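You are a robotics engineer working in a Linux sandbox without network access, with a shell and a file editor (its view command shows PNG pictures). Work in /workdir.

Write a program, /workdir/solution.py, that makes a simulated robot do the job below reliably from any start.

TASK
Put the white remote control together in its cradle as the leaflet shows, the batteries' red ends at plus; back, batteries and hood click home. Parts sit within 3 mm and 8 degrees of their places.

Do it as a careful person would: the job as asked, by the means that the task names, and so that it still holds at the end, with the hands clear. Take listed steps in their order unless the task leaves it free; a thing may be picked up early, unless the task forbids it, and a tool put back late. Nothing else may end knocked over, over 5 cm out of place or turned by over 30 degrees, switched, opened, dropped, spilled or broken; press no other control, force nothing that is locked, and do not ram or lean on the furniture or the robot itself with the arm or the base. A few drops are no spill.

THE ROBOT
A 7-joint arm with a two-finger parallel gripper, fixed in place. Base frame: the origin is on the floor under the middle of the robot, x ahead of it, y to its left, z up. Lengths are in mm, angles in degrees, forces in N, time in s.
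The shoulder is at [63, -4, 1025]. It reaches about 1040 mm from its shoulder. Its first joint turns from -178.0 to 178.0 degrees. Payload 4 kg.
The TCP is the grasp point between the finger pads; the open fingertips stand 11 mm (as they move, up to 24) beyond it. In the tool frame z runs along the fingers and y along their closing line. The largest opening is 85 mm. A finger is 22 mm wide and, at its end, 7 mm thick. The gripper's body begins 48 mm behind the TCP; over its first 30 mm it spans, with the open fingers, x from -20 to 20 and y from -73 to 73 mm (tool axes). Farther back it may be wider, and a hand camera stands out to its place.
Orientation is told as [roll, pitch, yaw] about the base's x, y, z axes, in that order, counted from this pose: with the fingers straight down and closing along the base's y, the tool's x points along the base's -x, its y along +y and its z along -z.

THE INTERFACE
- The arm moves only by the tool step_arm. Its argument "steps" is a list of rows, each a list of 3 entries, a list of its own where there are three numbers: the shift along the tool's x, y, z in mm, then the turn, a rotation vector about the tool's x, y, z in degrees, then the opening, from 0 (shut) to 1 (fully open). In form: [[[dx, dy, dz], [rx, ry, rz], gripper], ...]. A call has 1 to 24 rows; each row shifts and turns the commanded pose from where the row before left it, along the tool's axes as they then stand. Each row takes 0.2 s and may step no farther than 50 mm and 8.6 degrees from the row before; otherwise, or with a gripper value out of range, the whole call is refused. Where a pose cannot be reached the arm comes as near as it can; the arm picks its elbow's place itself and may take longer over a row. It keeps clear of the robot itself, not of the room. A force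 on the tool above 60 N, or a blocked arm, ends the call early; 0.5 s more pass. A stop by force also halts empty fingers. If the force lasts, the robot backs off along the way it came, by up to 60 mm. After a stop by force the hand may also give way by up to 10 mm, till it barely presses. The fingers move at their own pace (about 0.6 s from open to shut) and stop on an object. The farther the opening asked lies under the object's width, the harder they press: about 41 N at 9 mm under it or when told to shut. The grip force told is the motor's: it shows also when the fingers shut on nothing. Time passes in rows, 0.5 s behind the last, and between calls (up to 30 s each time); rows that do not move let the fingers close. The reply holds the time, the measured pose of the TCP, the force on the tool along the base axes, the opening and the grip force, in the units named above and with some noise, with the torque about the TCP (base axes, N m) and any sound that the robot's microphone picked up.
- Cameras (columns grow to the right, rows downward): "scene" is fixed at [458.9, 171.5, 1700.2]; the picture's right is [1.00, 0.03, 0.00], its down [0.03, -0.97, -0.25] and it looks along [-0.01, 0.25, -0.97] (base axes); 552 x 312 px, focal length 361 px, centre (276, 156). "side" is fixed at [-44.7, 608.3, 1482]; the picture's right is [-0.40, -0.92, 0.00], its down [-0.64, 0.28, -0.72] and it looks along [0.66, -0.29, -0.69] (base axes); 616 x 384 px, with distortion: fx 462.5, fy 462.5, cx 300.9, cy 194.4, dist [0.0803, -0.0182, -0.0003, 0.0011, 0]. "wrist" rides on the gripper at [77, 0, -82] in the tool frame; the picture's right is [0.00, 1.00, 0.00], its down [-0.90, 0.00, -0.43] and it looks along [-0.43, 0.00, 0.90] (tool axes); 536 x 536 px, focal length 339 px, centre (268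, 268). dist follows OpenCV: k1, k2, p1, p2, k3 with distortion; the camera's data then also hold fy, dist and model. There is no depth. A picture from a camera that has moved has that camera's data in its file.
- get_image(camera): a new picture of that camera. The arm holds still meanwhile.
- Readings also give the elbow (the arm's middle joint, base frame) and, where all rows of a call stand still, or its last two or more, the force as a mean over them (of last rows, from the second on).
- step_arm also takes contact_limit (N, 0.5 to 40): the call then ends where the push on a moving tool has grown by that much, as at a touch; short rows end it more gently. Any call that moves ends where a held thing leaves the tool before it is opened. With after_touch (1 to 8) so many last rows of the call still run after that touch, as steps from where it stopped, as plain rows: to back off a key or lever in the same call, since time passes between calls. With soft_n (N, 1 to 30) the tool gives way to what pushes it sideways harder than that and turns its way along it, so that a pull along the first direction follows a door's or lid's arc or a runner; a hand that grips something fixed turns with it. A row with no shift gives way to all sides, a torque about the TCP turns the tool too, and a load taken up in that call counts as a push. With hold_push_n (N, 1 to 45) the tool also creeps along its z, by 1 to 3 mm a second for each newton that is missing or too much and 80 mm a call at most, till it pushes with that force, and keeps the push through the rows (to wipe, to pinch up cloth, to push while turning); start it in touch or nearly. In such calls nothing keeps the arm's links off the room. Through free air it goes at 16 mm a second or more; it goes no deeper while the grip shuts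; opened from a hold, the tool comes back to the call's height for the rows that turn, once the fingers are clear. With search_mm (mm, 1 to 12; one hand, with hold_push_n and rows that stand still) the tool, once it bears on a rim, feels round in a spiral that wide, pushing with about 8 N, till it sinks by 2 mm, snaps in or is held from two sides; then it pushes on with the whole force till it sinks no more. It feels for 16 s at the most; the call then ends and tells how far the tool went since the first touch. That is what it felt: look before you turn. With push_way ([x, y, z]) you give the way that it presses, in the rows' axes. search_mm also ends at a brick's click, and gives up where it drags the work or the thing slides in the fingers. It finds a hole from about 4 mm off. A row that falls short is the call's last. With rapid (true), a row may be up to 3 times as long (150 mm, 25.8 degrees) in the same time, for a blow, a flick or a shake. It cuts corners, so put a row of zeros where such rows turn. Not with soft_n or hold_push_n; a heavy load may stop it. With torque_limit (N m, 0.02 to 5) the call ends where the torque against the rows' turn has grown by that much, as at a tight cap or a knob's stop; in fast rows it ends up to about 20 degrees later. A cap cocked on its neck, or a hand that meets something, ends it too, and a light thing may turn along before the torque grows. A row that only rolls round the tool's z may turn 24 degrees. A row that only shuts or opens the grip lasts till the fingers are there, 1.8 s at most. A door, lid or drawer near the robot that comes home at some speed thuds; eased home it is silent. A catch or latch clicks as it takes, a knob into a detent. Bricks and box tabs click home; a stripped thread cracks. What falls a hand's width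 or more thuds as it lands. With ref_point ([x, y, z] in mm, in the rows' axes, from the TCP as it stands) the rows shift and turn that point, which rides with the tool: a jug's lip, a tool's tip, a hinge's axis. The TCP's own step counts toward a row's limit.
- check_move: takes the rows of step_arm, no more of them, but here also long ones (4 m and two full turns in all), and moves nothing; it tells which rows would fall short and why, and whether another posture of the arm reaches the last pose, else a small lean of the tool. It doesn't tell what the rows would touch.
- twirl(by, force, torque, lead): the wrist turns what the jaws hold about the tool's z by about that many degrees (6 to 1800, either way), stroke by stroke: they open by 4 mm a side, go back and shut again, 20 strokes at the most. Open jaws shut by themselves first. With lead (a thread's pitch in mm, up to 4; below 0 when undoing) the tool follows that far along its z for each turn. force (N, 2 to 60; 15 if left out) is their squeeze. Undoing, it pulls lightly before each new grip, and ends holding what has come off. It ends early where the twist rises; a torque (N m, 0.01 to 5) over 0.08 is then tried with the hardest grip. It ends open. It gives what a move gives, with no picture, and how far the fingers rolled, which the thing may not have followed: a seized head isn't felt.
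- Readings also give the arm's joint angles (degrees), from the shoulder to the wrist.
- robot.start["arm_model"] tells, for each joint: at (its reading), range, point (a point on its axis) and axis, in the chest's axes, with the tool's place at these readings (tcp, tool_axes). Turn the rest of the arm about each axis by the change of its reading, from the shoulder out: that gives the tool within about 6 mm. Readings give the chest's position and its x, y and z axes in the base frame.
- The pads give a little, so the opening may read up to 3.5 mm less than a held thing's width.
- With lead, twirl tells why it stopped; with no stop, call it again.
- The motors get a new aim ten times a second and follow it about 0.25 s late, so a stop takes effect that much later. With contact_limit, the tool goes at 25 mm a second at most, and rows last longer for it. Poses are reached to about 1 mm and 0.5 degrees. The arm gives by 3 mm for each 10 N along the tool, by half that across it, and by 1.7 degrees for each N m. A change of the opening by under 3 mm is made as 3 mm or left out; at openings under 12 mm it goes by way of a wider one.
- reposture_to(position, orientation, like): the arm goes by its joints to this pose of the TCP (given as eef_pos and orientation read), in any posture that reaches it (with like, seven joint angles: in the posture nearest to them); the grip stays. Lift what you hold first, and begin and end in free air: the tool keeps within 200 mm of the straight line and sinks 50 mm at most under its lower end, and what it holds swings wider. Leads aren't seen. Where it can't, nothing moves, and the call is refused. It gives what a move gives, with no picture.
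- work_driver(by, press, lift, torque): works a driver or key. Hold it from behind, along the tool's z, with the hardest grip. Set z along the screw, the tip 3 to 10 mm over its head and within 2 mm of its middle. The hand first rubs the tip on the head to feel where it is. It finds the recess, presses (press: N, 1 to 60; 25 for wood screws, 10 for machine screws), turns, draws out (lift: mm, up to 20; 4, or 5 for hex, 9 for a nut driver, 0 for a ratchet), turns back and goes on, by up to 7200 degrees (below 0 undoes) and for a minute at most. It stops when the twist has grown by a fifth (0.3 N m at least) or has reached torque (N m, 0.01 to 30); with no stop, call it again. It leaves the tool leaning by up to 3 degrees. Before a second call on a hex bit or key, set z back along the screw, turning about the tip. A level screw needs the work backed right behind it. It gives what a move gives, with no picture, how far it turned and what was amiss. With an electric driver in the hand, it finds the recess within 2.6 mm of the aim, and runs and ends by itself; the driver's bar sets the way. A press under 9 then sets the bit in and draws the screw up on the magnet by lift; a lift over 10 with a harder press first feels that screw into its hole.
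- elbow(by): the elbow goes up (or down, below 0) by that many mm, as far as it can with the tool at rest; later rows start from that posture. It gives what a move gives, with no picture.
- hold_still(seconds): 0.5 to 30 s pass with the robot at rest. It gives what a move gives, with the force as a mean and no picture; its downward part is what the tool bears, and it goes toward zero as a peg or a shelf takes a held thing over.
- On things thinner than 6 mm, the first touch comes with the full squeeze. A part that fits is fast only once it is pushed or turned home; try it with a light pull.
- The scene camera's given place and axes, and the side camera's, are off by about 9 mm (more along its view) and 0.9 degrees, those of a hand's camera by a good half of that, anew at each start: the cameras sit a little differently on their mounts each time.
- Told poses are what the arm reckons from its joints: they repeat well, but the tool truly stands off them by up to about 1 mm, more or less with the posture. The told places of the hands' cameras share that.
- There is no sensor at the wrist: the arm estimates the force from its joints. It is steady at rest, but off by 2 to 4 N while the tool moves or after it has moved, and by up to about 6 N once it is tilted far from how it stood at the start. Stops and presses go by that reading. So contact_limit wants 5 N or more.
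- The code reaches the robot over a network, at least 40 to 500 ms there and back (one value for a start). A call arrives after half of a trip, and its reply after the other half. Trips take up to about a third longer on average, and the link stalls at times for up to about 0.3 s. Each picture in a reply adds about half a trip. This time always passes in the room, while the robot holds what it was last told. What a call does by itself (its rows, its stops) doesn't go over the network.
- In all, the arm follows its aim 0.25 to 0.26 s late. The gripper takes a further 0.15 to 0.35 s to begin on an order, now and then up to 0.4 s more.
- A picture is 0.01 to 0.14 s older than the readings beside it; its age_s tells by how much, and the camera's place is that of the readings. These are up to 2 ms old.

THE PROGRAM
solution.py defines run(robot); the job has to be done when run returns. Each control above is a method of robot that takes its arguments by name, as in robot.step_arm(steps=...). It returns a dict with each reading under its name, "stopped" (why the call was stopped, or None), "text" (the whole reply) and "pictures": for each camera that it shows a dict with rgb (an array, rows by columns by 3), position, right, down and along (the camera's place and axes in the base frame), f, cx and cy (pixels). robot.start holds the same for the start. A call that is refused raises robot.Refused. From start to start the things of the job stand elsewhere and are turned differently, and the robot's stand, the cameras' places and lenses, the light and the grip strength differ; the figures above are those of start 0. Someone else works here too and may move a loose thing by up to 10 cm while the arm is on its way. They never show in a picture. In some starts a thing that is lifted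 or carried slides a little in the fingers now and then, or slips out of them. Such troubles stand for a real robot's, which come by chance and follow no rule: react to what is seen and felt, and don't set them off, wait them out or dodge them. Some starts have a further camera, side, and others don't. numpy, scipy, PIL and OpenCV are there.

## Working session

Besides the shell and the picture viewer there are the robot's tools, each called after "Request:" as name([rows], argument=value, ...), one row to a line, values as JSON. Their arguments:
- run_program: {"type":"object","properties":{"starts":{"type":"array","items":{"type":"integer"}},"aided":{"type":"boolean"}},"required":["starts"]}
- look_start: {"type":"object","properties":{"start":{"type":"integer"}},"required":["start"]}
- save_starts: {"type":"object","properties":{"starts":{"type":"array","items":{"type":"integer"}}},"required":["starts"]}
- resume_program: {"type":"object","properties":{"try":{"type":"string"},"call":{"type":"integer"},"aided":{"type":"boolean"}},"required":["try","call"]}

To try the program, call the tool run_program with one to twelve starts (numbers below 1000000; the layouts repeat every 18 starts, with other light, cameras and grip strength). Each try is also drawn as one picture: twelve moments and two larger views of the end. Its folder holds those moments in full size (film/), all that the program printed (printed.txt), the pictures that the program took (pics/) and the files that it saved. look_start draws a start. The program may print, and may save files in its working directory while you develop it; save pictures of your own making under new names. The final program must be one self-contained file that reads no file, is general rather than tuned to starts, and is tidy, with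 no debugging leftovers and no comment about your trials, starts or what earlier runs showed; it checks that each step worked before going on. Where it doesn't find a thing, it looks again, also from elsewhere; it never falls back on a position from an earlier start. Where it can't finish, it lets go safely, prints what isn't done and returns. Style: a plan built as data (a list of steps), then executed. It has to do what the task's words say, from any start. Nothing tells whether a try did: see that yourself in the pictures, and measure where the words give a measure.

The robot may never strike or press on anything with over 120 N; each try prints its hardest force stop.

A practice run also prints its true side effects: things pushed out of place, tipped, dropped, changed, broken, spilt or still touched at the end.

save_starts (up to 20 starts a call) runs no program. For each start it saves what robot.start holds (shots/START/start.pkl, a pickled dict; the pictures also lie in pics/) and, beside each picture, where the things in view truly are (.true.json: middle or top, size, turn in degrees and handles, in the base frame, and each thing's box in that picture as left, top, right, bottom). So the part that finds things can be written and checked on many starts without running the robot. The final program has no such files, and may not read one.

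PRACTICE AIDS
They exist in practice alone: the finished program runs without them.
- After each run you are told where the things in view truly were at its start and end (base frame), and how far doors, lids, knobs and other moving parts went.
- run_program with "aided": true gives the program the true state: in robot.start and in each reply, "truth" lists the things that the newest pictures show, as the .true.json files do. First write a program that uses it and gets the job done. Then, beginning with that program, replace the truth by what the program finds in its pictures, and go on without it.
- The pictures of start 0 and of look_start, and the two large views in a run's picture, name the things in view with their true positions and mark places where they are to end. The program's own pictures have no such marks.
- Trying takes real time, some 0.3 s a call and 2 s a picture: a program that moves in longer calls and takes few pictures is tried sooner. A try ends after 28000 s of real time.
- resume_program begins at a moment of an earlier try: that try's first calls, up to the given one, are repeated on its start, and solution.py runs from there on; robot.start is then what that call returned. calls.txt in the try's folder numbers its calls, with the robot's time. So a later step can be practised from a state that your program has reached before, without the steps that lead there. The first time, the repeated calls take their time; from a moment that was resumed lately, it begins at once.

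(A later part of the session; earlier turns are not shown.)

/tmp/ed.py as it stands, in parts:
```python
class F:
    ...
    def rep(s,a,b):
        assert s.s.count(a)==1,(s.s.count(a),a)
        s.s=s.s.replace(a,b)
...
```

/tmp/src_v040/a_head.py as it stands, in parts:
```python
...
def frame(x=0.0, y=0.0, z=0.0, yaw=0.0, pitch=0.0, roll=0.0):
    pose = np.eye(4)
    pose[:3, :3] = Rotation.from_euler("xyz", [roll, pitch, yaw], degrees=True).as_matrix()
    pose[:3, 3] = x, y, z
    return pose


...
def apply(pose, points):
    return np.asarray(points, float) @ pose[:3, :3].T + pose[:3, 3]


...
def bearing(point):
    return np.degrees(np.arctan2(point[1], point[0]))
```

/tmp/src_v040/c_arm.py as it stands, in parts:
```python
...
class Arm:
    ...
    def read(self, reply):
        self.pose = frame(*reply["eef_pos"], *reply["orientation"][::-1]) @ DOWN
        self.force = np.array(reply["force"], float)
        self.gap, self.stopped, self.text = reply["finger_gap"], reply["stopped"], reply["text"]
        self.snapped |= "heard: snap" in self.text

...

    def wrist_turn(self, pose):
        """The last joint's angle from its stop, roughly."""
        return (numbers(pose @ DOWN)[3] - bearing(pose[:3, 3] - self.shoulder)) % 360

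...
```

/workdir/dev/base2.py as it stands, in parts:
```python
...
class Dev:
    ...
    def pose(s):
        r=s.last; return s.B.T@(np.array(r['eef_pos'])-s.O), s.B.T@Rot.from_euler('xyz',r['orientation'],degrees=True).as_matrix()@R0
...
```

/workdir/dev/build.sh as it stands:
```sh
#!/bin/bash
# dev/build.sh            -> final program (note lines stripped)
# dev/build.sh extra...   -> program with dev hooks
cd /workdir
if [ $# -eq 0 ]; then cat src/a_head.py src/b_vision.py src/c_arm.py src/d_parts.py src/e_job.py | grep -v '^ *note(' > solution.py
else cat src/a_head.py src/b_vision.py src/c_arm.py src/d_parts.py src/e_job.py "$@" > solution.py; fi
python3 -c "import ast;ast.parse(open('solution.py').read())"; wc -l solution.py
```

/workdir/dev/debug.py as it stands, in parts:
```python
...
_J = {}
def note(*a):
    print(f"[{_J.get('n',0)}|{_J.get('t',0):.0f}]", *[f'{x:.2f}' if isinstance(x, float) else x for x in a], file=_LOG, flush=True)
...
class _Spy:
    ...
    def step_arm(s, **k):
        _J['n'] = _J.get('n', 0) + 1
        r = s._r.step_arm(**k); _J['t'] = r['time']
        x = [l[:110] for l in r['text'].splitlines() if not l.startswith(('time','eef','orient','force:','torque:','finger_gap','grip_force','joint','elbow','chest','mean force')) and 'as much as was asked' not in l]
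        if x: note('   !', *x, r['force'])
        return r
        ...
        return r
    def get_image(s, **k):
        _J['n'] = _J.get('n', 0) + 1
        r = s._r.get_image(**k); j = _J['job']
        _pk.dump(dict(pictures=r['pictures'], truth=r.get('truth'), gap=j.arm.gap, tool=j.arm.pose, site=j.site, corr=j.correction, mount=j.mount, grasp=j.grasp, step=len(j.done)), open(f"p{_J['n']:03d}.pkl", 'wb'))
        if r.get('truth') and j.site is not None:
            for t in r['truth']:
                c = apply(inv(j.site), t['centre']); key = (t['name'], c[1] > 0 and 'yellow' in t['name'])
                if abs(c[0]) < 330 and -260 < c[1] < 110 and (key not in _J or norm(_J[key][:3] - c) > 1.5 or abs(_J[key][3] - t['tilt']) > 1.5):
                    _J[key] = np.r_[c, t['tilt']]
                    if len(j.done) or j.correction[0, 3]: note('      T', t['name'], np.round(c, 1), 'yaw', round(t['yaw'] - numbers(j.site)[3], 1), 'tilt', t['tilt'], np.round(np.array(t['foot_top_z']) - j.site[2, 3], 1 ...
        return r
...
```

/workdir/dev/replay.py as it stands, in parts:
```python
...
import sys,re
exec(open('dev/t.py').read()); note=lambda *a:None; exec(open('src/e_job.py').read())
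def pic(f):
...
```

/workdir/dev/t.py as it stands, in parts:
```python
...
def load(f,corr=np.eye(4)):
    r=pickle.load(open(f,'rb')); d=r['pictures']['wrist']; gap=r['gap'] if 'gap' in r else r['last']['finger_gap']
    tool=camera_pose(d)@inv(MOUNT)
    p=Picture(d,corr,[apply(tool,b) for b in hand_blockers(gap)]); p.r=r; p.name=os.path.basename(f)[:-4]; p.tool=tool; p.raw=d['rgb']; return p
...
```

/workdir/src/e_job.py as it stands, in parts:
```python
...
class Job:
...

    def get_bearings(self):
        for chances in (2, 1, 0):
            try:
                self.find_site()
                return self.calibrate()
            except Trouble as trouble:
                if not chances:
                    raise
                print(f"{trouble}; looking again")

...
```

```bash
cd /workdir; for s in 2017 2024; do echo == $s; cut -d']' -f2- runs/049_start$s/log.txt | cut -c1-170 | sort | uniq -c | sort -rn | head -8; head -5 runs/049_start$s/log.txt | cut -c1-200; grep -v check_move runs/049_start$s/calls.txt | head -20; python - <<E
import pickle
s=pickle.load(open('runs/049_start$s/start.pkl','rb')); print(s['text'])
E
done
```

```text
== 2017
    111     ! check would fall short: row 3, 4, 5, 6, 7, 8, 9, 10, 11, 12, 13, 14, 15, 16, 17, 18 (row 3: joint 6, 7 at its end (1 is at the shoulder)
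     58     ! check would fall short: row 3, 4, 5, 6, 7, 8, 9, 10, 11, 12, 13, 14, 15, 16, 17, 18, 19 (row 3: joint 6, 7 at its end (1 is at the shoul
     39     ! check would fall short: row 3, 4, 5, 6, 7, 8, 9, 10, 11, 12, 13, 14, 15, 16, 17 (row 3: joint 6, 7 at its end (1 is at the shoulder); sh
     24     ! check would fall short: row 3, 4, 5, 6, 7, 8, 9 (row 3: joint 6, 7 at its end (1 is at the shoulder); short by 11.0 mm and 21.0 degrees;
     22     ! check would fall short: row 3, 4, 5, 6, 7, 8, 9, 11, 12, 13, 14, 15, 16, 17, 18 (row 3: joint 6, 7 at its end (1 is at the shoulder); sh
     21     ! check would fall short: row 3, 4, 5, 6, 7, 8, 9 (row 3: joint 6, 7 at its end (1 is at the shoulder); short by 14.0 mm and 21.0 degrees;
     21     ! check would fall short: row 3, 4, 5, 6, 7, 8, 9 (row 3: joint 6, 7 at its end (1 is at the shoulder); short by 10.0 mm and 22.0 degrees;
     18     ! check would fall short: row 3, 4, 5, 6, 7, 8, 9, 12, 13, 14, 15, 16, 17, 18 (row 3: joint 6, 7 at its end (1 is at the shoulder); short 
[2|0]    ! check would fall short: row 3, 4, 5, 6, 7, 8 (row 3: joint 6, 7 at its end (1 is at the shoulder); short by 5.0 mm and 4.0 degrees; anot
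[3|0]    ! check would fall short: row 5, 6, 7, 8, 9 (row 5: joint 6, 7 at its end (1 is at the shoulder); short by 33.0 mm and 20.0 degrees; anoth
[4|0]    ! check would fall short: row 3, 4, 5, 6, 7, 8, 9, 10, 11, 12, 13, 14, 15, 16, 17, 18 (row 3: joint 6, 7 at its end (1 is at the shoulder)
[5|0]    ! check would fall short: row 3, 4, 5, 6, 7, 8 (row 3: joint 6, 7 at its end (1 is at the shoulder); short by 6.0 mm and 4.0 degrees; anot
[6|0]    ! check would fall short: row 5, 6, 7, 8, 9 (row 5: joint 6, 7 at its end (1 is at the shoulder); short by 39.0 mm and 23.0 degrees; anoth
1 0.1 s get_image
602 49.8 s get_image
1203 99.1 s get_image
1804 149.8 s step_arm
1805 150.9 s step_arm
time: 0.0
eef_pos: [459.4, 0.5, 1021.2]
orientation: [0.0, 0.0, 0.1]
force: [0.0, 0.0, 0.0]
torque: [0.0, 0.0, 0.0]
finger_gap: 85.3
grip_force: 0.0
joint angles: [126.3, -42.9, 85.9, 96.5, 42.8, 88.0, 136.3]
elbow: [235.9, -220.9, 1336.9]
chest position: [0.0, 0.1, 1024.7]
chest axes: [[1.0, 0.0, 0.0], [0.0, 1.0, 0.0], [0.0, 0.0, 1.0]]
== 2024
     98     ! check would fall short: row 3, 4, 5, 6, 7, 8, 9, 10, 11, 12, 13, 14, 15, 16, 17, 18 (row 3: joint 6, 7 at its end (1 is at the shoulder)
     72     ! check would fall short: row 3, 4, 5, 6, 7, 8, 9, 10 (row 3: joint 6, 7 at its end (1 is at the shoulder); short by 4.0 mm and 4.0 degree
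     60     ! check would fall short: row 3, 4, 5, 6, 7, 8, 9, 10, 11, 12, 13, 14, 15, 16, 17, 18, 19 (row 3: joint 6, 7 at its end (1 is at the shoul
     51     ! check would fall short: row 3, 4, 5, 6, 7, 8, 9 (row 3: joint 6, 7 at its end (1 is at the shoulder); short by 13.0 mm and 9.0 degrees; 
     30     ! check would fall short: row 3, 4, 5, 6, 7, 8, 9, 10, 11, 12, 13, 14, 15, 16, 17 (row 3: joint 6, 7 at its end (1 is at the shoulder); sh
     30     ! check would fall short: row 3, 4, 5, 6, 7, 8 (row 3: joint 6, 7 at its end (1 is at the shoulder); short by 20.0 mm and 32.0 degrees; an
     21     ! check would fall short: row 2, 3, 4, 5, 6, 7, 8 (row 2: joint 6, 7 at its end (1 is at the shoulder); short by 1.0 mm and 3.0 degrees; a
     15     ! check would fall short: row 3, 4, 5, 6, 7, 8, 9, 11, 12, 13, 14, 15, 16, 17, 18 (row 3: joint 6, 7 at its end (1 is at the shoulder); sh
[2|0]    ! check would fall short: row 3, 4, 5, 6, 7, 8 (row 3: joint 6, 7 at its end (1 is at the shoulder); short by 29.0 mm and 18.0 degrees; an
[3|0]    ! check would fall short: row 4, 5, 6, 7, 8, 9 (row 4: joint 6, 7 at its end (1 is at the shoulder); short by 29.0 mm and 18.0 degrees; an
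[4|0]    ! check would fall short: row 3, 4, 5, 6, 7, 8, 9, 10, 11, 12, 13, 14, 15, 16, 17, 18 (row 3: joint 6, 7 at its end (1 is at the shoulder)
[5|0]    ! check would fall short: row 3, 4, 5, 6, 7, 8 (row 3: joint 6, 7 at its end (1 is at the shoulder); short by 30.0 mm and 18.0 degrees; an
[6|0]    ! check would fall short: row 4, 5, 6, 7, 8, 9 (row 4: joint 6, 7 at its end (1 is at the shoulder); short by 34.0 mm and 20.0 degrees; an
1 0.1 s get_image
569 58.3 s get_image
1137 116.7 s get_image
1705 176.4 s step_arm
1706 177.6 s step_arm
time: 0.0
eef_pos: [459.7, -13.5, 1094.2]
orientation: [0.2, 0.0, -0.1]
force: [0.0, 0.0, 0.0]
torque: [0.0, 0.0, 0.0]
finger_gap: 85.2
grip_force: 0.0
joint angles: [125.8, -42.7, 78.2, 85.6, 42.5, 101.1, 138.4]
elbow: [233.1, -221.8, 1337.8]
chest position: [0.0, 0.1, 1024.7]
chest axes: [[1.0, 0.0, 0.0], [0.0, 1.0, 0.0], [0.0, 0.0, 1.0]]
```

View /workdir/runs/049_start2017/film.png

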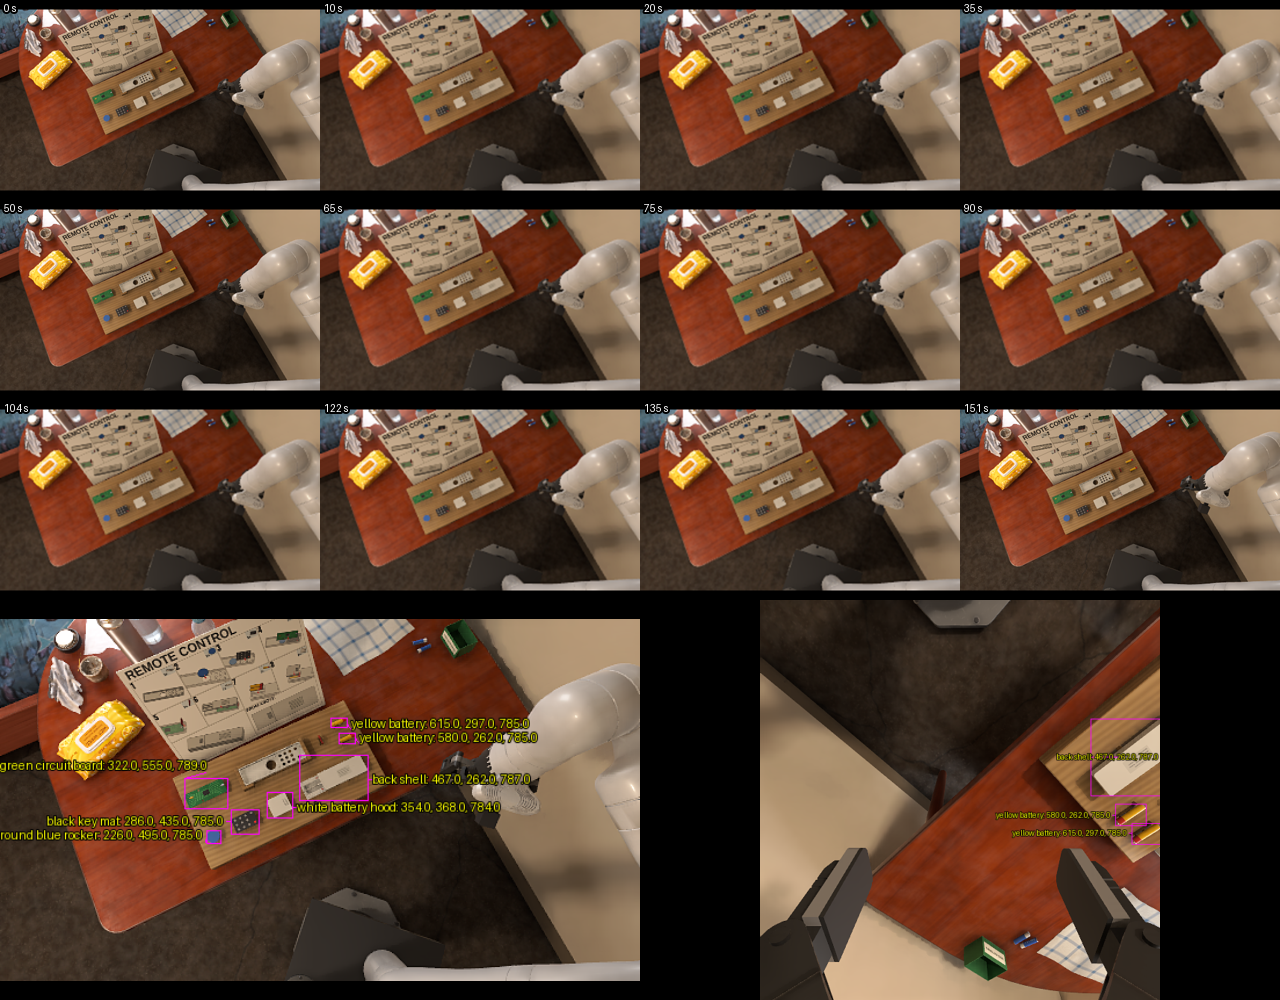

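```bash
cd /workdir && cat > /tmp/post.py <<'E'
import pickle,glob,numpy as np
np.set_printoptions(suppress=True,precision=1,linewidth=200)
rows={}
for f in glob.glob('shots/*/start.pkl')+glob.glob('runs/*/start.pkl'):
    k=f.split('/')[1]; k=int(k.split('start')[-1])
    s=pickle.load(open(f,'rb'))
    if s['time']==0: rows[k]=s
for k,s in sorted(rows.items(),key=lambda e:np.arctan2(e[1]['eef_pos'][1],e[1]['eef_pos'][0])):
    print(k,k%18,np.array(s['eef_pos']).round(),np.array(s['orientation']).round(),np.array(s['joint angles']).round(),np.array(s['elbow']).round())
print(s['arm_model']); print(s.keys())
E
python /tmp/post.py
```

```text
2024 8 [ 460.  -14. 1094.] [ 0.  0. -0.] [126. -43.  78.  86.  42. 101. 138.] [ 233. -222. 1338.]
2017 1 [ 459.    0. 1021.] [0. 0. 0.] [126. -43.  86.  96.  43.  88. 136.] [ 236. -221. 1337.]
3031 7 [ 460.    8. 1034.] [ 0.  0. -0.] [-47.  48. -98.  92.  47.  95. 130.] [ 261. -234. 1312.]
7 7 [ 440.   59. 1088.] [0. 0. 0.] [-43.  30. -85.  86.  30.  91. 140.] [ 205. -150. 1391.]
15 15 [ 434.   72. 1062.] [ 0.  0. -0.] [-39.  24. -72.  91.  22.  82. 146.] [ 181. -110. 1413.]
3003 15 [ 510.   94. 1040.] [0. 0. 0.] [-25.  35. -65.  80.  31.  85. 141.] [ 270. -106. 1374.]
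3008 2 [ 416.   82. 1107.] [ 0. -0.  0.] [-43.  24. -83.  86.  24.  90. 141.] [ 176. -121. 1411.]
3015 9 [ 406.  106. 1129.] [-0.  0.  0.] [-28.  12. -56.  83.  10.  90. 152.] [ 131.  -47. 1437.]
2009 11 [ 444.  120. 1024.] [ 0. -0.  0.] [-25.  25. -62.  93.  23.  76. 140.] [ 215.  -82. 1407.]
3025 1 [ 444.  122. 1113.] [ 0. -0.  0.] [-28.  26. -72.  79.  24.  92. 138.] [ 212.  -90. 1407.]
3005 17 [ 431.  120. 1124.] [ 0. -0.  0.] [-22.  17. -56.  79.  14.  91. 148.] [ 168.  -53. 1428.]
1005 15 [ 442.  126. 1043.] [0. 0. 0.] [-24.  24. -63.  90.  22.  79. 140.] [ 210.  -78. 1410.]
2023 7 [ 522.  150. 1095.] [0. 0. 0.] [ -4.  29. -41.  66.  18.  92. 148.] [ 259.  -22. 1395.]
3018 12 [ 438.  140. 1036.] [0. 0. 0.] [-22.  24. -61.  91.  22.  78. 138.] [ 213.  -71. 1410.]
16 16 [ 440.  155. 1052.] [0. 0. 0.] [-12.  21. -49.  88.  16.  79. 142.] [ 199.  -38. 1420.]
2003 5 [ 428.  165. 1082.] [0. 0. 0.] [ -9.  18. -46.  84.  13.  83. 143.] [ 181.  -27. 1427.]
2012 14 [ 429.  167. 1084.] [0. 0. 0.] [  1.  15. -31.  84.   8.  83. 148.] [ 167.   -4. 1432.]
17 17 [ 487.  197. 1042.] [ 0.  0. -0.] [  1.  27. -38.  78.  16.  81. 141.] [ 249.   -2. 1401.]
2002 4 [ 420.  186. 1061.] [0. 0. 0.] [  1.  17. -35.  88.  10.  79. 143.] [ 177.   -5. 1429.]
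2025 9 [ 408.  182. 1088.] [0. 0. 0.] [ -0.  14. -36.  85.   8.  83. 144.] [ 160.   -7. 1433.]
1 1 [ 417.  194. 1074.] [0. 0. 0.] [  3.  16. -34.  85.   9.  81. 143.] [ 174.    0. 1430.]
3032 8 [ 488.  240. 1080.] [ 0.  0. -0.] [ 14.  27. -27.  68.  12.  88. 141.] [ 246.   39. 1400.]
5 5 [ 430.  220. 1083.] [0. 0. 0.] [ 13.  18. -25.  80.   8.  84. 142.] [ 186.   24. 1426.]
4 4 [ 408.  212. 1114.] [0. 0. 0.] [ 14.  14. -23.  79.   5.  88. 144.] [ 160.   19. 1433.]
2 2 [ 467.  277. 1045.] [ 0.  0. -0.] [ 24.  27. -16.  73.   7.  81. 140.] [ 233.   73. 1401.]
1010 2 [ 464.  283. 1062.] [0. 0. 0.] [ 27.  26. -14.  70.   6.  84. 140.] [ 228.   78. 1403.]
3039 15 [ 392.  241. 1121.] [0. 0. 0.] [ 27.  14. -12.  77.   3.  89. 141.] [ 151.   39. 1434.]
3001 13 [ 446.  292. 1075.] [ 0. -0.  0.] [ 31.  24.  -9.  70.   4.  86. 140.] [ 209.   85. 1409.]
1006 16 [ 381.  258. 1022.] [0. 0. 0.] [ 26.  17. -17.  92.   5.  72. 136.] [ 169.   46. 1429.]
3026 2 [ 446.  310. 1051.] [0. 0. 0.] [ 35.  26.  -6.  72.   3.  82. 139.] [ 214.  102. 1403.]
3036 12 [ 375.  266. 1130.] [0. 0. 0.] [ 39.  13.  -1.  76.   0.  91. 140.] [ 139.   57. 1434.]
2000 2 [ 380.  273. 1105.] [0. 0. 0.] [ 40.  15.  -0.  78.   0.  87. 140.] [ 146.   65. 1432.]
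0 0 [ 368.  277. 1096.] [0. 0. 0.] [ 35.  14.  -9.  81.   2.  85. 136.] [ 148.   54. 1433.]
1012 4 [ 373.  282. 1031.] [0. 0. 0.] [ 36.  17.  -8.  90.   2.  74. 136.] [ 161.   66. 1428.]
12 12 [ 350.  267. 1097.] [0. 0. 0.] [ 36.  12.  -8.  84.   2.  84. 136.] [ 130.   45. 1437.]
3035 11 [ 358.  288. 1052.] [ 0.  0. -0.] [ 40.  15.  -5.  88.   1.  77. 135.] [ 147.   66. 1431.]
3009 3 [ 355.  292. 1086.] [-0. -0.  0.] [ 43.  14.  -2.  83.   0.  83. 135.] [ 139.   67. 1433.]
1007 17 [ 348.  301. 1085.] [-0.  0. -0.] [ 44.  14.  -3.  82.   1.  83. 133.] [ 139.   69. 1432.]
3038 14 [ 279.  252. 1124.] [0. 0. 0.] [ 48.   3.  -1.  89.   0.  88. 131.] [  77.   11. 1445.]
2001 3 [ 334.  316. 1035.] [-0.  0.  0.] [ 49.  16.   0.  90.   0.  74. 131.] [ 140.   84. 1429.]
2014 16 [ 329.  321. 1034.] [0. 0. 0.] [ 50.  16.  -0.  90.   0.  74. 130.] [ 139.   85. 1429.]
2004 6 [ 326.  324. 1030.] [ 0. -0. -0.] [ 50.  16.  -1.  90.   0.  73. 129.] [ 140.   86. 1429.]
3029 5 [ 317.  333. 1098.] [0. 0. 0.] [ 58.  15.   8.  80.  -2.  86. 130.] [ 121.   88. 1432.]
3002 14 [ 317.  333. 1062.] [0. 0. 0.] [ 51.  16.  -2.  85.   0.  79. 127.] [ 135.   84. 1430.]
3013 7 [ 314.  337. 1101.] [ 0.  0. -0.] [ 58.  15.   8.  79.  -2.  86. 129.] [ 121.   89. 1432.]
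3017 11 [ 248.  283. 1123.] [0. 0. 0.] [ 56.   4.  -0.  89.   0.  88. 124.] [  79.   18. 1445.]
3010 4 [ 290.  356. 1023.] [0. 0. 0.] [ 57.  17.  -0.  90.   0.  72. 123.] [ 133.  101. 1427.]
1003 13 [ 288.  359. 1046.] [0. 0. 0.] [ 56.  16.  -2.  87.   1.  76. 122.] [ 131.   96. 1428.]
3028 4 [ 233.  295. 1125.] [-0.  0.  0.] [ 58.   4.  -1.  88.   0.  88. 120.] [  79.   21. 1445.]
11 11 [ 263.  336. 1052.] [ 0. -0. -0.] [ 56.  12.  -3.  92.   1.  76. 120.] [ 113.   69. 1437.]
3027 3 [ 276.  368. 1084.] [0. 0. 0.] [ 57.  16.  -4.  81.   1.  83. 120.] [ 128.   94. 1429.]
2016 0 [ 266.  375. 1054.] [0. 0. 0.] [ 59.  17.  -3.  85.   1.  78. 118.] [ 127.  101. 1428.]
2005 7 [ 216.  308. 1112.] [ 0. -0.  0.] [ 62.   4.  -1.  90.   0.  86. 117.] [  79.   25. 1444.]
3024 0 [ 213.  310. 1120.] [0. 0. 0.] [ 63.   4.  -1.  88.   0.  87. 117.] [  79.   26. 1444.]
2020 4 [ 260.  380. 1049.] [ 0. -0.  0.] [ 61.  17.  -2.  86.   1.  77. 117.] [ 125.  104. 1427.]
2026 10 [ 251.  373. 1067.] [0. 0. 0.] [ 61.  15.  -3.  85.   1.  80. 117.] [ 118.   93. 1431.]
3022 16 [ 207.  314. 1105.] [0. 0. 0.] [ 65.   5.  -0.  91.   0.  85. 115.] [  79.   28. 1444.]
3 3 [ 203.  318. 1100.] [0. 0. 0.] [ 65.   5.  -0.  92.   0.  84. 114.] [  80.   30. 1444.]
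2022 6 [ 199.  319. 1108.] [ 0.  0. -0.] [ 66.   5.  -0.  90.   0.  85. 114.] [  79.   30. 1444.]
2007 9 [ 196.  322. 1110.] [0. 0. 0.] [ 67.   5.  -0.  90.   0.  86. 113.] [  79.   30. 1444.]
3014 8 [ 246.  405. 1019.] [0. 0. 0.] [ 64.  20.  -2.  86.   1.  73. 114.] [ 130.  128. 1420.]
3000 12 [ 251.  417. 1055.] [ 0.  0. -0.] [ 68.  21.   4.  79.  -1.  80. 116.] [ 122.  135. 1419.]
202 4 [ 234.  396. 1060.] [0. 0. 0.] [ 65.  17.  -1.  84.   0.  79. 114.] [ 116.  110. 1427.]
1008 0 [ 182.  329. 1093.] [-0.  0. -0.] [ 69.   5.  -0.  92.   0.  82. 110.] [  79.   35. 1444.]
2008 10 [ 214.  418. 1068.] [0. 0. 0.] [ 72.  19.   3.  80.  -1.  82. 111.] [ 107.  126. 1424.]
1017 9 [ 206.  404. 1106.] [0. 0. 0.] [ 72.  16.   3.  77.  -1.  87. 111.] [ 101.  107. 1430.]
3016 10 [ 164.  338. 1122.] [0. 0. 0.] [ 73.   6.   0.  87.   0.  88. 107.] [  77.   37. 1444.]
3006 0 [ 190.  413. 1076.] [0. 0. 0.] [ 72.  17.  -0.  81.   0.  82. 108.] [ 102.  114. 1428.]
8 8 [ 182.  423. 1061.] [-0. -0.  0.] [ 74.  18.   0.  82.   0.  80. 106.] [ 102.  124. 1425.]
2011 13 [ 178.  423. 1037.] [-0.  0.  0.] [ 75.  19.   1.  86.  -0.  76. 106.] [ 101.  129. 1423.]
2010 12 [ 145.  347. 1096.] [0. 0. 0.] [ 76.   6.  -0.  91.   0.  83. 104.] [  76.   42. 1443.]
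1001 11 [ 177.  446. 1040.] [0. 0. 0.] [ 75.  22.   0.  81.  -0.  78. 105.] [ 104.  148. 1416.]
1016 8 [ 160.  431. 1064.] [0. 0. 0.] [ 73.  18.  -5.  81.   2.  81. 102.] [ 104.  126. 1424.]
3011 5 [ 147.  409. 1094.] [-0.  0.  0.] [ 75.  15.  -4.  81.   1.  85. 101.] [  93.  101. 1432.]
2015 17 [ 137.  439. 1058.] [0. 0. 0.] [ 79.  19.  -1.  81.   0.  80. 100.] [  91.  133. 1423.]
101 11 [ 133.  427. 1064.] [0. 0. 0.] [78. 17. -2. 83.  1. 80. 99.] [  90.  120. 1427.]
1002 12 [ 108.  360. 1088.] [ 0.  0. -0.] [82.  7. -0. 91.  0. 82. 98.] [  73.   51. 1442.]
3007 1 [ 102.  448. 1045.] [0. 0. 0.] [84. 20. -0. 82.  0. 78. 95.] [  80.  142. 1421.]
6 6 [  84.  367. 1081.] [0. 0. 0.] [86.  8. -1. 92.  0. 81. 94.] [  70.   57. 1442.]
14 14 [  81.  368. 1101.] [0. 0. 0.] [85.  8. -2. 88.  0. 84. 93.] [  70.   55. 1442.]
1015 7 [  79.  368. 1114.] [0. 0. 0.] [85.  7. -2. 86.  0. 87. 93.] [  70.   54. 1442.]
1011 3 [  86.  452. 1034.] [ 0.  0. -0.] [86. 20. -1. 84.  0. 76. 93.] [  75.  147. 1419.]
9 9 [  68.  370. 1093.] [ 0.  0. -0.] [88.  8. -0. 89.  0. 83. 91.] [  67.   58. 1442.]
3033 9 [  78.  439. 1076.] [-0.  0.  0.] [88. 18.  0. 80.  0. 83. 93.] [  71.  128. 1426.]
3034 10 [  56.  372. 1115.] [ 0. -0.  0.] [89.  8. -2. 85.  0. 87. 89.] [  66.   58. 1442.]
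2018 2 [  60.  456. 1061.] [0. 0. 0.] [92. 20.  4. 79. -1. 81. 92.] [  59.  145. 1420.]
13 13 [  48.  373. 1079.] [0. 0. 0.] [92.  9.  0. 91.  0. 80. 88.] [  64.   63. 1441.]
3020 14 [  55.  457. 1055.] [ 0. -0.  0.] [92. 20.  2. 80. -1. 80. 90.] [  60.  146. 1419.]
2021 5 [  53.  443. 1035.] [0. 0. 0.] [91. 19.  0. 85.  0. 76. 89.] [  64.  138. 1422.]
1013 5 [  49.  457. 1024.] [0. 0. 0.] [90. 22. -2. 84.  1. 75. 88.] [  66.  154. 1416.]
1004 14 [  40.  374. 1076.] [0. 0. 0.] [93.  9. -0. 91.  0. 80. 87.] [  62.   65. 1441.]
10 10 [  34.  375. 1099.] [0. 0. 0.] [93.  9. -1. 87.  0. 84. 86.] [  62.   63. 1441.]
2006 8 [  41.  464. 1045.] [0. 0. 0.] [92. 22.  0. 80. -0. 79. 88.] [  59.  156. 1416.]
1009 1 [  30.  375. 1116.] [0. 0. 0.] [94.  9. -0. 84.  0. 87. 86.] [  61.   63. 1441.]
3012 6 [  13.  376. 1088.] [-0.  0. -0.] [96.  9. -0. 88.  0. 82. 83.] [  58.   68. 1440.]
2019 3 [  12.  376. 1111.] [0. 0. 0.] [96.  9. -1. 85.  0. 86. 83.] [  59.   65. 1440.]
3037 13 [   5.  460. 1039.] [0. 0. 0.] [95. 22. -2. 80.  1. 78. 83.] [  51.  156. 1415.]
3023 17 [  -6.  376. 1098.] [0. 0. 0.] [99. 10. -1. 86.  0. 84. 80.] [  54.   69. 1440.]
2013 15 [ -10.  459. 1034.] [0. 0. 0.] [95. 22. -4. 81.  2. 77. 80.] [  50.  159. 1414.]
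3004 16 [ -26.  375. 1108.] [0. 0. 0.] [ 87.  11. -20.  84.   4.  86.  74.] [  70.   76. 1439.]
1018 10 [ -29.  375. 1083.] [ 0. -0.  0.] [ 86.  11. -21.  88.   4.  82.  73.] [  71.   80. 1438.]
3030 6 [ -56.  455. 1051.] [0. 0. 0.] [ 93.  24. -17.  77.   7.  81.  70.] [  57.  166. 1411.]
3019 13 [ -59.  372. 1116.] [0. 0. 0.] [ 80.  13. -37.  81.   8.  88.  64.] [  83.   91. 1435.]
3021 15 [ -78.  453. 1037.] [0. 0. 0.] [ 93.  25. -21.  78.   9.  79.  66.] [  56.  175. 1407.]
1014 6 [-102.  411. 1086.] [ 0.  0. -0.] [ 86.  22. -38.  77.  13.  86.  57.] [  76.  152. 1417.]
{'at': [86.47, 21.78, -37.87, 76.73, 13.18, 85.83, 56.63], 'range': [[-175.0, 175.0], [-126.0, 126.0], [-175.0, 175.0], [2.0, 145.0], [-175.0, 175.0], [-117.0, 117.0], [-175.0, 175.0]], 'point': [[60.0, 0.0, -128.4], [65.4, -0.3, 0.0], [76.5, 77.2, 195.4], [76.1, 151.7, 392.2], [-43.2, 322.2, 378.7], [-101.3, 410.5, 371.1], [-101.6, 410.5, 203.6]], 'axis': [[0.0, 0.0, 1.0], [-0.9981, 0.0615, 0.0], [-0.0228, -0.3703, -0.9286], [-0.823, -0.5204, 0.2277], [0.5472, -0.8339, 0.0719], [-0.8361, -0.5486, 0.0004], [0.0008, -0.0005, 1.0]], 'slides': [False, False, False, False, False, False, False], 'tcp': [-101.7, 410.6, 61.6], 'tool_axes': [[-1.0, 0.0018, 0.0008], [0.0018, 1.0, 0.0005], [-0.0008, 0.0005, -1.0]]}
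dict_keys(['stopped', 'text', 'time', 'eef_pos', 'orientation', 'force', 'torque', 'finger_gap', 'grip_force', 'joint angles', 'elbow', 'chest position', 'chest axes', 'pictures', 'arm_model'])
```

```bash
cd /workdir && python - <<'E'
exec(open('/tmp/ed.py').read())
with F('c_arm.py') as f:
    f.rep('''    def wrist_turn(self, pose):''','''    def straighten(self):
        """Changes to the posture with the elbow up if the shoulder or the wrist starts bent backwards."""
        joints, heading = self.robot.start["joint angles"], bearing(self.pose[:3, 3] - self.shoulder)
        if min(joints[1], joints[5]) > 0:
            return
        for swing, rise in ((0, 50), (20, 50), (-20, 50), (0, 150)):
            position = apply(frame(z=rise, yaw=swing), self.pose[:3, 3]).tolist()
            with suppress(self.robot.Refused):
                self.read(self.robot.reposture_to(position=position, orientation=[0, 0, heading + swing - 90],
                                                  like=[heading + swing, 15, 0, 85, 0, 80, 90]))
                self.aim = self.pose.copy()
                return

    def wrist_turn(self, pose):''')
with F('e_job.py') as f:
    f.rep('''    def get_bearings(self):
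''','''    def get_bearings(self):
        self.arm.straighten()
''')
with F('../dev/debug.py') as f:
    f.rep('''    def get_image(s, **k):''','''    def reposture_to(s, **k):
        _J['n'] = _J.get('n', 0) + 1
        try: r = s._r.reposture_to(**k)
        except Exception as e: note('   ! reposture refused', e); raise
        note('   ! reposture', r['eef_pos'], r['orientation'], r['joint angles'], r['stopped'])
        return r
    def get_image(s, **k):''')
E
grep -n "^def frame" -A12 src/a_head.py; grep -n "^def bearing" -A4 src/a_head.py; grep -n "^def apply" -A4 src/a_head.py
for s in 2016 2020 2021; do echo "-- $s"; sed -n '/== rocker/,/== circuit/p' runs/049_start$s/log.txt | cut -c1-125; done
```

```text
40:def frame(x=0.0, y=0.0, z=0.0, yaw=0.0, pitch=0.0, roll=0.0):
41-    pose = np.eye(4)
42-    pose[:3, :3] = Rotation.from_euler("xyz", [roll, pitch, yaw], degrees=True).as_matrix()
43-    pose[:3, 3] = x, y, z
44-    return pose
45-
46-
47-def numbers(pose):
48-    """The arguments of frame() that give this pose."""
49-    return np.r_[pose[:3, 3], Rotation.from_matrix(pose[:3, :3]).as_euler("xyz", degrees=True)[::-1]]
50-
51-
52-def rotation_vector(pose):
64:def bearing(point):
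65-    return np.degrees(np.arctan2(point[1], point[0]))
66-
56:def apply(pose, points):
57-    return np.asarray(points, float) @ pose[:3, :3].T + pose[:3, 3]
58-
59-
60-def raised(pose, by):
-- 2016
[47|56] == rocker
[51|61] follow [-0.06  0.52  0.03  0.  ] 1.00
[55|65] cand 0.85@[-215. -107.    4.  -90.] 0.85@[-209. -105.   14.  -90.] 0.82@[-204. -104.   23.  -90.]
[66|79] seen [-210.37 -104.61   14.8   -90.     -0.06    0.09] q1.00 s1.00 
[66|79] take [-0.   0.  -3.5 -0.   0.   0. ] 0.00 3.50 True
[76|92] grip [-0.37 -0.    0.17 -0.06 -0.04  0.01] 31.90
[79|94] held [ 0.09  0.21 -0.48  0.   -0.71 -0.  ] q0.97 q0.97 q1.00
[80|99]    ! stopped in row 12: the held thing left the tool; the commanded pose is now the measured one [-0.9, -1.0, -1.4]
[80|99] TROUBLE the part slipped out of the fingers
[86|105] cand 0.89@[ -7.  -2.  22. -90.] 0.77@[ -7.   1.   3. -90.] 0.58@[ -5.  -2.  16. -90.]
[94|116] seen [ -7.32  -0.85  18.64 -90.    -3.92 -10.09] q1.00 s1.00 
[102|134] nudged [ 1.1 -0.1  0. ] [-4.21  0.3  41.27 -0.06  0.1  -0.1 ]
[111|143] seen [ -4.21   0.2   17.   -90.     1.46  -0.63] q1.00 s1.00 
[111|143] == key mat
[115|146] follow [ 0.1   0.03  0.04 -0.02] 1.00
[119|150] cand 0.82@[-124. -105.   14.    1.] 0.50@[-125. -105.   12. -179.] 0.35@[-138. -105.   14. -179.]
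[130|162] seen [-125.4  -105.13   14.49    0.12    0.09    0.11] q1.00 s1.00 
[130|162] take [ 0.  -0.  -3.5 -0.   0.  -0. ] 0.00 3.50 True
[147|184] grip [-0.17  0.13 -0.02 -0.05  0.11 -0.11] 38.90
[150|187] held [ 0.13  0.18  0.16  0.09 -0.19 -0.17] q1.00 q0.89 q0.12
[153|192] held [-0.04 -0.01  0.02 -0.01  0.02 -0.12] q1.00 q0.25 q0.49
[163|203] held [ 0.   -0.02  0.02  0.    0.01 -0.08] q1.00 q0.25 q0.27
[163|203] over [ 0.39  0.    9.09  0.15 -0.07  0.03]
[173|216] seen [47.32 -0.11 16.39  0.53 -0.05 -0.26] q1.00 s0.73 
[173|216] == circuit board
-- 2020
[45|50] == rocker
[49|55] follow [-0.06  0.17  0.02  0.02] 1.00
[53|58] cand 0.86@[-215. -106.    7.  -90.] 0.86@[-209. -105.   14.  -90.] 0.84@[-205. -103.   22.  -90.]
[64|72] seen [-210.3  -105.27   14.31  -90.      0.1    -0.49] q1.00 s1.00 
[64|72] take [ 0.  -0.  -3.5  0.   0.  -0. ] 0.00 3.50 True
[74|84] grip [-0.1   0.2  -0.04  0.03 -0.11 -0.11] 31.90
[77|86] held [-0.07 -0.15 -0.37  0.   -0.74  0.01] q0.97 q0.95 q0.97
[78|88]    ! stopped in row 4: the held thing left the tool; the commanded pose is now the measured one [0.5, -2.2, 0.0]
[78|88] TROUBLE the part slipped out of the fingers
[84|94] cand 0.83@[-179.  -90.   13.  -90.] 0.82@[-174.  -88.   23.  -90.] 0.81@[-184.  -91.    3.  -90.]
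[95|108] seen [-182.89  -91.36    5.7   -90.01    2.16   -0.97] q1.00 s1.00 
[95|108] take [ 0.   0.  -3.5  0.   0.   0. ] 0.00 3.50 True
[99|113] TROUBLE the fingers met something on their way down
[106|123] cand 0.83@[-181.  -91.   10.  -90.] 0.82@[-185.  -91.    3.  -90.] 0.81@[-175.  -88.   22.  -90.]
[117|136] seen [-182.93  -91.37    6.55  -90.      1.99   -0.87] q1.00 s1.00 
[117|136] take [-0.   0.  -3.5 -0.   0.   0. ] 0.00 3.50 True
[121|142] TROUBLE the fingers met something on their way down
[128|151] cand 0.84@[-179.  -90.   14.  -90.] 0.82@[-182.  -91.    7.  -90.] 0.81@[-175.  -88.   22.  -90.]
[139|164] seen [-182.88  -91.33    6.27  -90.01    2.     -1.2 ] q1.00 s1.00 
[139|164] take [-0.   0.  -3.5 -0.   0.   0. ] 1.00 3.50 True
[148|177] grip [ 0.03  0.17  0.11 -0.    0.   -0.3 ] 31.90
[151|180] held [ 0.09 -0.22  0.1   0.   -1.57 -0.11] q0.89 q0.89 q0.89
[154|185] held [-0.09 -0.25 -0.11 -0.   -0.56 -0.03] q0.89 q0.89 q0.87
[160|191] held [ 0.04 -0.04 -0.08  0.   -1.13 -0.03] q0.79 q0.84 q0.30
[160|191] over [ 0.16 -0.15  5.68  0.03 -1.17 -0.07]
[161|194] down True [-0.26  0.28  2.08  0.03 -1.17 -0.07]
[172|207] seen [ -4.73   0.08  15.42 -90.     0.98  -0.75] q1.00 s1.00 
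[172|207] == key mat
[176|211] follow [0.02 0.23 0.05 0.03] 1.00
[180|214] cand 0.80@[-124. -105.   17.   -0.] 0.49@[-124. -105.   16. -178.] 0.37@[-141. -107.    9. -179.]
[188|223] seen [-125.36 -106.29   14.17    0.31    0.28    0.12] q1.00 s0.99 
[188|223] take [ 0.  -0.  -3.5  0.   0.  -0. ] 0.00 3.50 True
[196|234] grip [-0.25  0.37  0.1  -0.11  0.11  0.08] 38.80
[199|236] held [ 0.28 -0.17  0.28 -0.41 -0.57  0.43] q0.93 q0.15 q0.93
[202|241] held [-0.12 -0.02  0.18 -0.02  0.01  0.42] q0.97 q0.97 q0.48
[207|246] held [-0.08 -0.    0.09  0.08  0.1   0.4 ] q0.99 q0.61 q0.22
[207|246] over [-0.17  0.13  9.23 -0.03  0.02  0.35]
[217|258] seen [46.89  2.32 21.23  0.42  0.05  5.53] q1.00 s0.76 
[234|280] seen [46.66  0.9  20.25  0.12  0.1  -0.02] q1.00 s0.76 
[240|293] nudged [ 1.4 -0.3  0.4] [47.29  0.54 41.87 -0.09 -0.2   0.  ]
[249|304] seen [46.63 -1.11 16.4  -0.06  0.22  0.05] q1.00 s0.73 
[249|304] == circuit board
-- 2021
[51|58] == rocker
[55|63] follow [-0.22  0.36  0.01  0.1 ] 1.00
[59|66] cand 0.87@[-212. -105.   10.  -90.] 0.85@[-214. -106.    6.  -90.] 0.85@[-204. -103.   23.  -90.]
[70|79] seen [-209.89 -104.83   14.45  -90.      0.11   -0.29] q1.00 s1.00 
[70|79] take [ 0.  -0.  -3.5 -0.   0.  -0. ] 0.00 3.50 True
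[80|91] grip [ 0.05  0.1   0.21 -0.04  0.09  0.09] 32.10
[83|94] held [-0.07  0.05 -0.12 -0.   -0.77  0.02] q1.00 q1.00 q1.00
[86|98] held [ 0.13 -0.02 -0.15 -0.   -0.14  0.02] q0.79 q0.77 q0.79
[102|116] held [-0.07  0.01 -0.06 -0.   -0.84  0.02] q0.74 q0.74 q0.24
[102|116] over [ 0.15  0.21  5.02 -0.14 -0.94 -0.04]
[103|119] down True [ 0.01  0.07  1.52 -0.14 -0.94 -0.04]
[114|132] seen [ -4.79  -0.16  16.11 -90.     1.6   -0.75] q1.00 s1.00 
[114|132] == key mat
[118|134] follow [-0.06  0.1   0.03 -0.15] 1.00
[122|138] cand 0.85@[-126. -106.   10.    0.] 0.52@[-125. -106.   11. -180.] 0.37@[-138. -105.   14. -179.]
[133|149] seen [-124.47 -105.42   14.43    0.03    0.03   -0.02] q1.00 s1.00 
[133|149] take [ 0.  -0.  -3.5 -0.   0.   0. ] 0.00 3.50 True
[144|164] grip [ 0.23 -0.28  0.13  0.38 -0.03  0.02] 39.20
[147|166] held [ 0.26  0.02  0.27  0.05 -0.03 -0.34] q1.00 q0.07 q0.26
[148|169]    ! stopped in row 9: the held thing left the tool; the commanded pose is now the measured one [-0.8, 0.3, 0.4]
[148|169] TROUBLE the part slipped out of the fingers
[154|177] cand 0.44@[-13. -39.   6.   4.] 0.42@[-12. -31.  15.  -7.] 0.27@[-12. -29.   7. 178.]
[165|188] seen [-12.32 -39.83  14.6    0.04   0.    40.13] q1.00 s0.81 
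[165|188] take [  0.   -0.   -3.5 -90.   -0.    0. ] 5.00 3.50 False
[179|209] grip [-0.1   0.16  0.09 -0.03 -0.03 -0.07] 59.90
[202|234] seen [-124.87 -105.22   14.4    -0.01    0.14   -0.26] q1.00 s1.00 
[202|234] take [ 0.  -0.  -3.5 -0.   0.  -0. ] 0.00 3.50 True
[211|246] grip [-0.04  0.08  0.06 -0.09 -0.04 -0.14] 38.90
[214|248] held [ 0.19 -0.02 -0.07 -0.04 -0.04  0.26] q1.00 q0.33 q0.34
[217|252] held [ 0.02 -0.    0.    0.03  0.01  0.18] q1.00 q0.24 q0.36
[221|256] held [ 0.04 -0.   -0.02  0.01 -0.04  0.11] q1.00 q0.18 q0.18
[221|256] over [ 0.12 -0.04  8.61 -0.09  0.07  0.14]
[231|269] seen [47.2   0.06 16.47 -0.08  0.09  0.04] q1.00 s0.73 
[231|269] == circuit board
```

```bash
cd /workdir && for d in runs/049_*; do echo ${d:14} $(sed -n '/== circuit/,/== window/p' $d/log.txt | grep -E "grip|down|seen" | tail -3 | cut -d']' -f2 | cut -c1-62); done; for d in runs/049_*; do echo ${d:14} $(sed -n '/== window/,/== back/p' $d/log.txt | grep -E "grip|down|seen" | tail -3 | cut -d']' -f2 | cut -c1-62); done
```

```text
2013 grip [-0.02 -0.26 -0.17 0.03 0.06 -0.12 down True [ 0.3 -0.42 5.81 0.1 -4.62 -0.13 seen [25.97 0.26 18.15 0.24 0.4 -0.18
2016 grip [ 0.21 -0.06 0.3 -0.12 -0.08 -0.03 down True [-0.06 0.29 4.89 0.12 -4.57 -0.05 seen [26.41 0.33 18.02 0.16 -0.01 -0.24
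2017
2018 grip [-0.19 0.07 0.34 -0.24 0.05 -0.09 down True [-0.17 0.35 4.88 0.06 -4.84 0.18 seen [26.23 0.12 17.82 0.08 0. -0.18
2019 grip [-0.02 0.09 0.21 -0.08 -0.04 0.07 down True [-0.25 0.17 5.66 0.19 -4.73 0.19 seen [25.84 -0. 18.06 -0.08 0.01 -0.21
2020 grip [-0.28 -0.29 -0.14 0.06 -0.11 0.01 down True [ 0.11 0.2 5.42 -0.01 -4.9 0.06 seen [26.24 0.46 17.54 -0.02 0.26 -0.9
2021 grip [ 0.17 -0.12 -0.04 0.09 0.13 -0.03 down True [ 0.33 -0.23 5.46 0.1 -4.93 0.06 seen [26.18 -0.21 18.16 0.08 0.19 -0.29
2022 grip [-0.37 -0.36 0.24 0.11 0.03 -0.08 down True [-0.08 -0.17 4.66 0.18 -4.87 -0.16 seen [26.13 -0.31 17.86 0.05 0.19 -0.4
2023 grip [ 0.04 0.37 -0.17 0.02 -0.05 -0.01 down True [ 0.08 0.27 5.55 -0.07 -4.52 -0.09 seen [26.2 -0.32 18.28 -0.34 0.05 -0.49
2024
2025 grip [ 0.26 0.11 -0.1 -0. 0.08 -0.08 down True [-0.22 -0.06 5.34 0.1 -4.84 -0.09 seen [26.32 0.03 18.06 0.13 0.2 0.21
2026 grip [-0.09 -0.19 0.13 0.08 -0.08 -0.13 down True [-0.08 0.09 5.15 -0.04 -4.71 0.08 seen [26.19 0.13 17.99 -0.09 0.1 -0.01
2013 grip [ 0.16 -0.05 -0.06 -0.05 -0.09 0.06 down True [-0.13 -0.17 1.56 -0.21 -0.11 -0.2 seen [ 82.08 -0.17 26.61 -89.59 4.12 -5.77
2016 grip [ 0.39 0.08 -0.21 -0.06 0. -0.06 down True [ 0.13 0.16 1.65 -0.06 -0.2 -0. seen [ 81.64 0.11 26.16 -90.18 -0.5 0.52
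2017
2018 grip [ 0.17 -0.19 0.13 0.03 -0.13 -0.02 down True [-1. 0.02 1.18 0.09 0.03 0.1 seen [ 82.36 0.25 25.55 -90.31 0.47 1.8
2019 grip [ 0.01 0.14 0.14 -0.01 -0.04 0.04 down True [-0.06 -0.08 1.4 0.05 -0.06 0. seen [ 83. 0.04 26.04 -89.99 1.18 -3.12
2020 grip [-0.19 0.02 -0.09 0.02 -0.1 0.03 down True [-0.03 0.24 1.84 0.03 -0.1 -0. seen [ 82.84 0.31 25.54 -91. -1.26 0.67
2021 grip [ 0.04 0.15 -0.06 -0.09 -0.25 0.12 down True [-0.32 -0.03 1.5 0.07 0.05 -0. seen [ 81.44 0.28 26.13 -89.9 1.82 0.61
2022 grip [ 0.35 0.23 -0.2 0.05 0.06 0.09 down True [-0.24 0.3 1.79 -0.14 0.04 0. seen [ 81.59 0.42 25.74 -89.51 1.17 -1.96
2023 grip [-0.04 -0.01 0.23 0.03 0.06 -0.25 down True [ 0.38 0.23 0.84 0.1 0.04 -0.1 seen [ 81.46 -0.36 25.14 -90.11 2.23 3.17
2024
2025 grip [-0.11 -0.07 0.23 0.01 0.03 0.14 down True [-0.23 0.08 1.21 0.12 0.07 0. seen [ 82. -0.29 25.62 -90.23 0.59 1.49
2026 grip [ 0.2 -0.25 0.28 -0.09 -0.09 0. down True [ 0.05 -0.31 1.09 -0.01 0.09 0. seen [ 83.27 0.16 25.31 -89.94 1.4 -1.19
```

```bash
cd /workdir && cat runs/03[34]_*/printed.txt runs/040_*/printed.txt runs/049_*/printed.txt | grep slipped | sort | uniq -c; for s in 2018 2019; do grep -m1 held runs/049_start$s/log.txt; done; cat > solution.py <<'E'
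def run(robot):
    g=28/85
    robot.step_arm(steps=[[[0,0,-20],[0,0,0],g]]*3)
    for k in range(40):
        r=robot.step_arm(steps=[[[20,0,0],[0,0,0],g]]*4+[[[0,0,10],[0,0,0],g],[[0,0,-10],[0,0,0],g]]*2+[[[-20,0,0],[0,0,0],g]]*4)
        if r["stopped"] or r["finger_gap"]<30: break
    print(k,r["finger_gap"],r["stopped"])
E
```

```text
      3 back: the part slipped out of the fingers; looking again
      2 battery: the part slipped out of the fingers; looking again
      5 circuit board: the part slipped out of the fingers; looking again
      1 hood: the part slipped out of the fingers; looking again
      1 key mat: the part slipped out of the fingers; looking again
      5 rocker: the part slipped out of the fingers; looking again
[79|81] held [-0.22  0.17 -0.09 -0.   -0.81 -0.01] q0.95 q0.95 q0.95
[84|95] held [-0.14  0.07 -0.19  0.   -1.04 -0.06] q1.00 q1.00 q1.00
```

Request:
resume_program(try="049_start2018", call=79)

```text
start 2018: the program ran to its end; ended at 205 s after 41 calls; force stops 0; side effects: rc pad is still touched; picture: runs/050_start2018/film.png
truly, at the start (base frame, mm): round blue rocker middle [226.0, 424.0, 785.0], turned -45.0 degrees; black key mat middle [286.0, 364.0, 785.0], turned -45.0 degrees; green circuit board middle [322.0, 484.0, 789.0], turned -45.0 degrees; red window middle [551.0, 255.0, 788.0], turned -45.0 degrees; back shell middle [467.0, 191.0, 787.0], turned -45.0 degrees; yellow battery middle [580.0, 191.0, 785.0], turned -45.0 degrees; yellow battery middle [615.0, 226.0, 785.0], turned -45.0 degrees; white battery hood middle [353.0, 297.0, 784.0], turned -45.0 degrees
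truly, at the end (base frame, mm): round blue rocker middle [226.0, 424.0, 867.0], turned -45.0 degrees; black key mat middle [286.0, 364.0, 785.0], turned -45.0 degrees; green circuit board middle [322.0, 484.0, 789.0], turned -45.0 degrees; red window middle [551.0, 255.0, 788.0], turned -45.0 degrees; back shell middle [467.0, 191.0, 787.0], turned -45.0 degrees; yellow battery middle [580.0, 191.0, 785.0], turned -45.0 degrees; yellow battery middle [615.0, 226.0, 785.0], turned -45.0 degrees; white battery hood middle [353.0, 297.0, 784.0], turned -45.0 degrees; front shell middle [449.0, 350.0, 791.0], turned -45.0 degrees; thick cradle board middle [417.0, 318.0, 766.0], turned -45.0 degrees; remote leaflet middle [617.0, 496.0, 873.0], turned -46.0 degrees; wipe pack lid middle [375.0, 821.0, 790.0], turned to -0.0 degrees (shut 0.0, open 150.0); wet wipe pack middle [374.0, 820.0, 766.0], turned 157.0 degrees
truly, parts that move: wipe pack lid turns from 0 (shut) to 150 (open) degrees: -0 at the start, -0 to -0 on the way, -0 at the end
39 32.0 None
```

Request:
resume_program(try="049_start2019", call=84)

```text
start 2019: the program ran to its end; ended at 146 s after 41 calls; force stops 0; side effects: rc pad is still touched; picture: runs/051_start2019/film.png
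truly, at the start (base frame, mm): round blue rocker middle [226.0, 636.0, 785.0], turned -45.0 degrees; black key mat middle [286.0, 576.0, 785.0], turned -45.0 degrees; green circuit board middle [322.0, 697.0, 789.0], turned -45.0 degrees; red window middle [551.0, 467.0, 788.0], turned -45.0 degrees; back shell middle [467.0, 403.0, 787.0], turned -45.0 degrees; yellow battery middle [580.0, 403.0, 785.0], turned -45.0 degrees; yellow battery middle [615.0, 439.0, 785.0], turned -45.0 degrees; white battery hood middle [353.0, 509.0, 784.0], turned -45.0 degrees
truly, at the end (base frame, mm): round blue rocker middle [332.0, 717.0, 866.0], turned -45.0 degrees; black key mat middle [286.0, 576.0, 785.0], turned -45.0 degrees; green circuit board middle [322.0, 697.0, 789.0], turned -45.0 degrees; red window middle [551.0, 467.0, 788.0], turned -45.0 degrees; back shell middle [467.0, 403.0, 787.0], turned -45.0 degrees; yellow battery middle [580.0, 403.0, 785.0], turned -45.0 degrees; yellow battery middle [615.0, 439.0, 785.0], turned -45.0 degrees; white battery hood middle [353.0, 509.0, 784.0], turned -45.0 degrees; front shell middle [449.0, 563.0, 791.0], turned -45.0 degrees; thick cradle board middle [417.0, 530.0, 766.0], turned -45.0 degrees; remote leaflet middle [585.0, 718.0, 873.0], turned -46.0 degrees; wipe pack lid middle [375.0, 1033.0, 790.0], turned to -0.0 degrees (shut 0.0, open 150.0); wet wipe pack middle [374.0, 1032.0, 766.0], turned 157.0 degrees; blue bottle cap middle [726.0, 852.0, 898.0], turned -135.0 degrees; frosted bottle middle [726.0, 852.0, 821.0], turned -135.0 degrees; steel flask middle [630.0, 1025.0, 846.0], turned 105.0 degrees
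truly, parts that move: wipe pack lid turns from 0 (shut) to 150 (open) degrees: -0 at the start, -0 to -0 on the way, -0 at the end
39 32.0 None
```

```bash
cd /workdir && dev/build.sh dev/debug.py
```

```text
1297 solution.py
```

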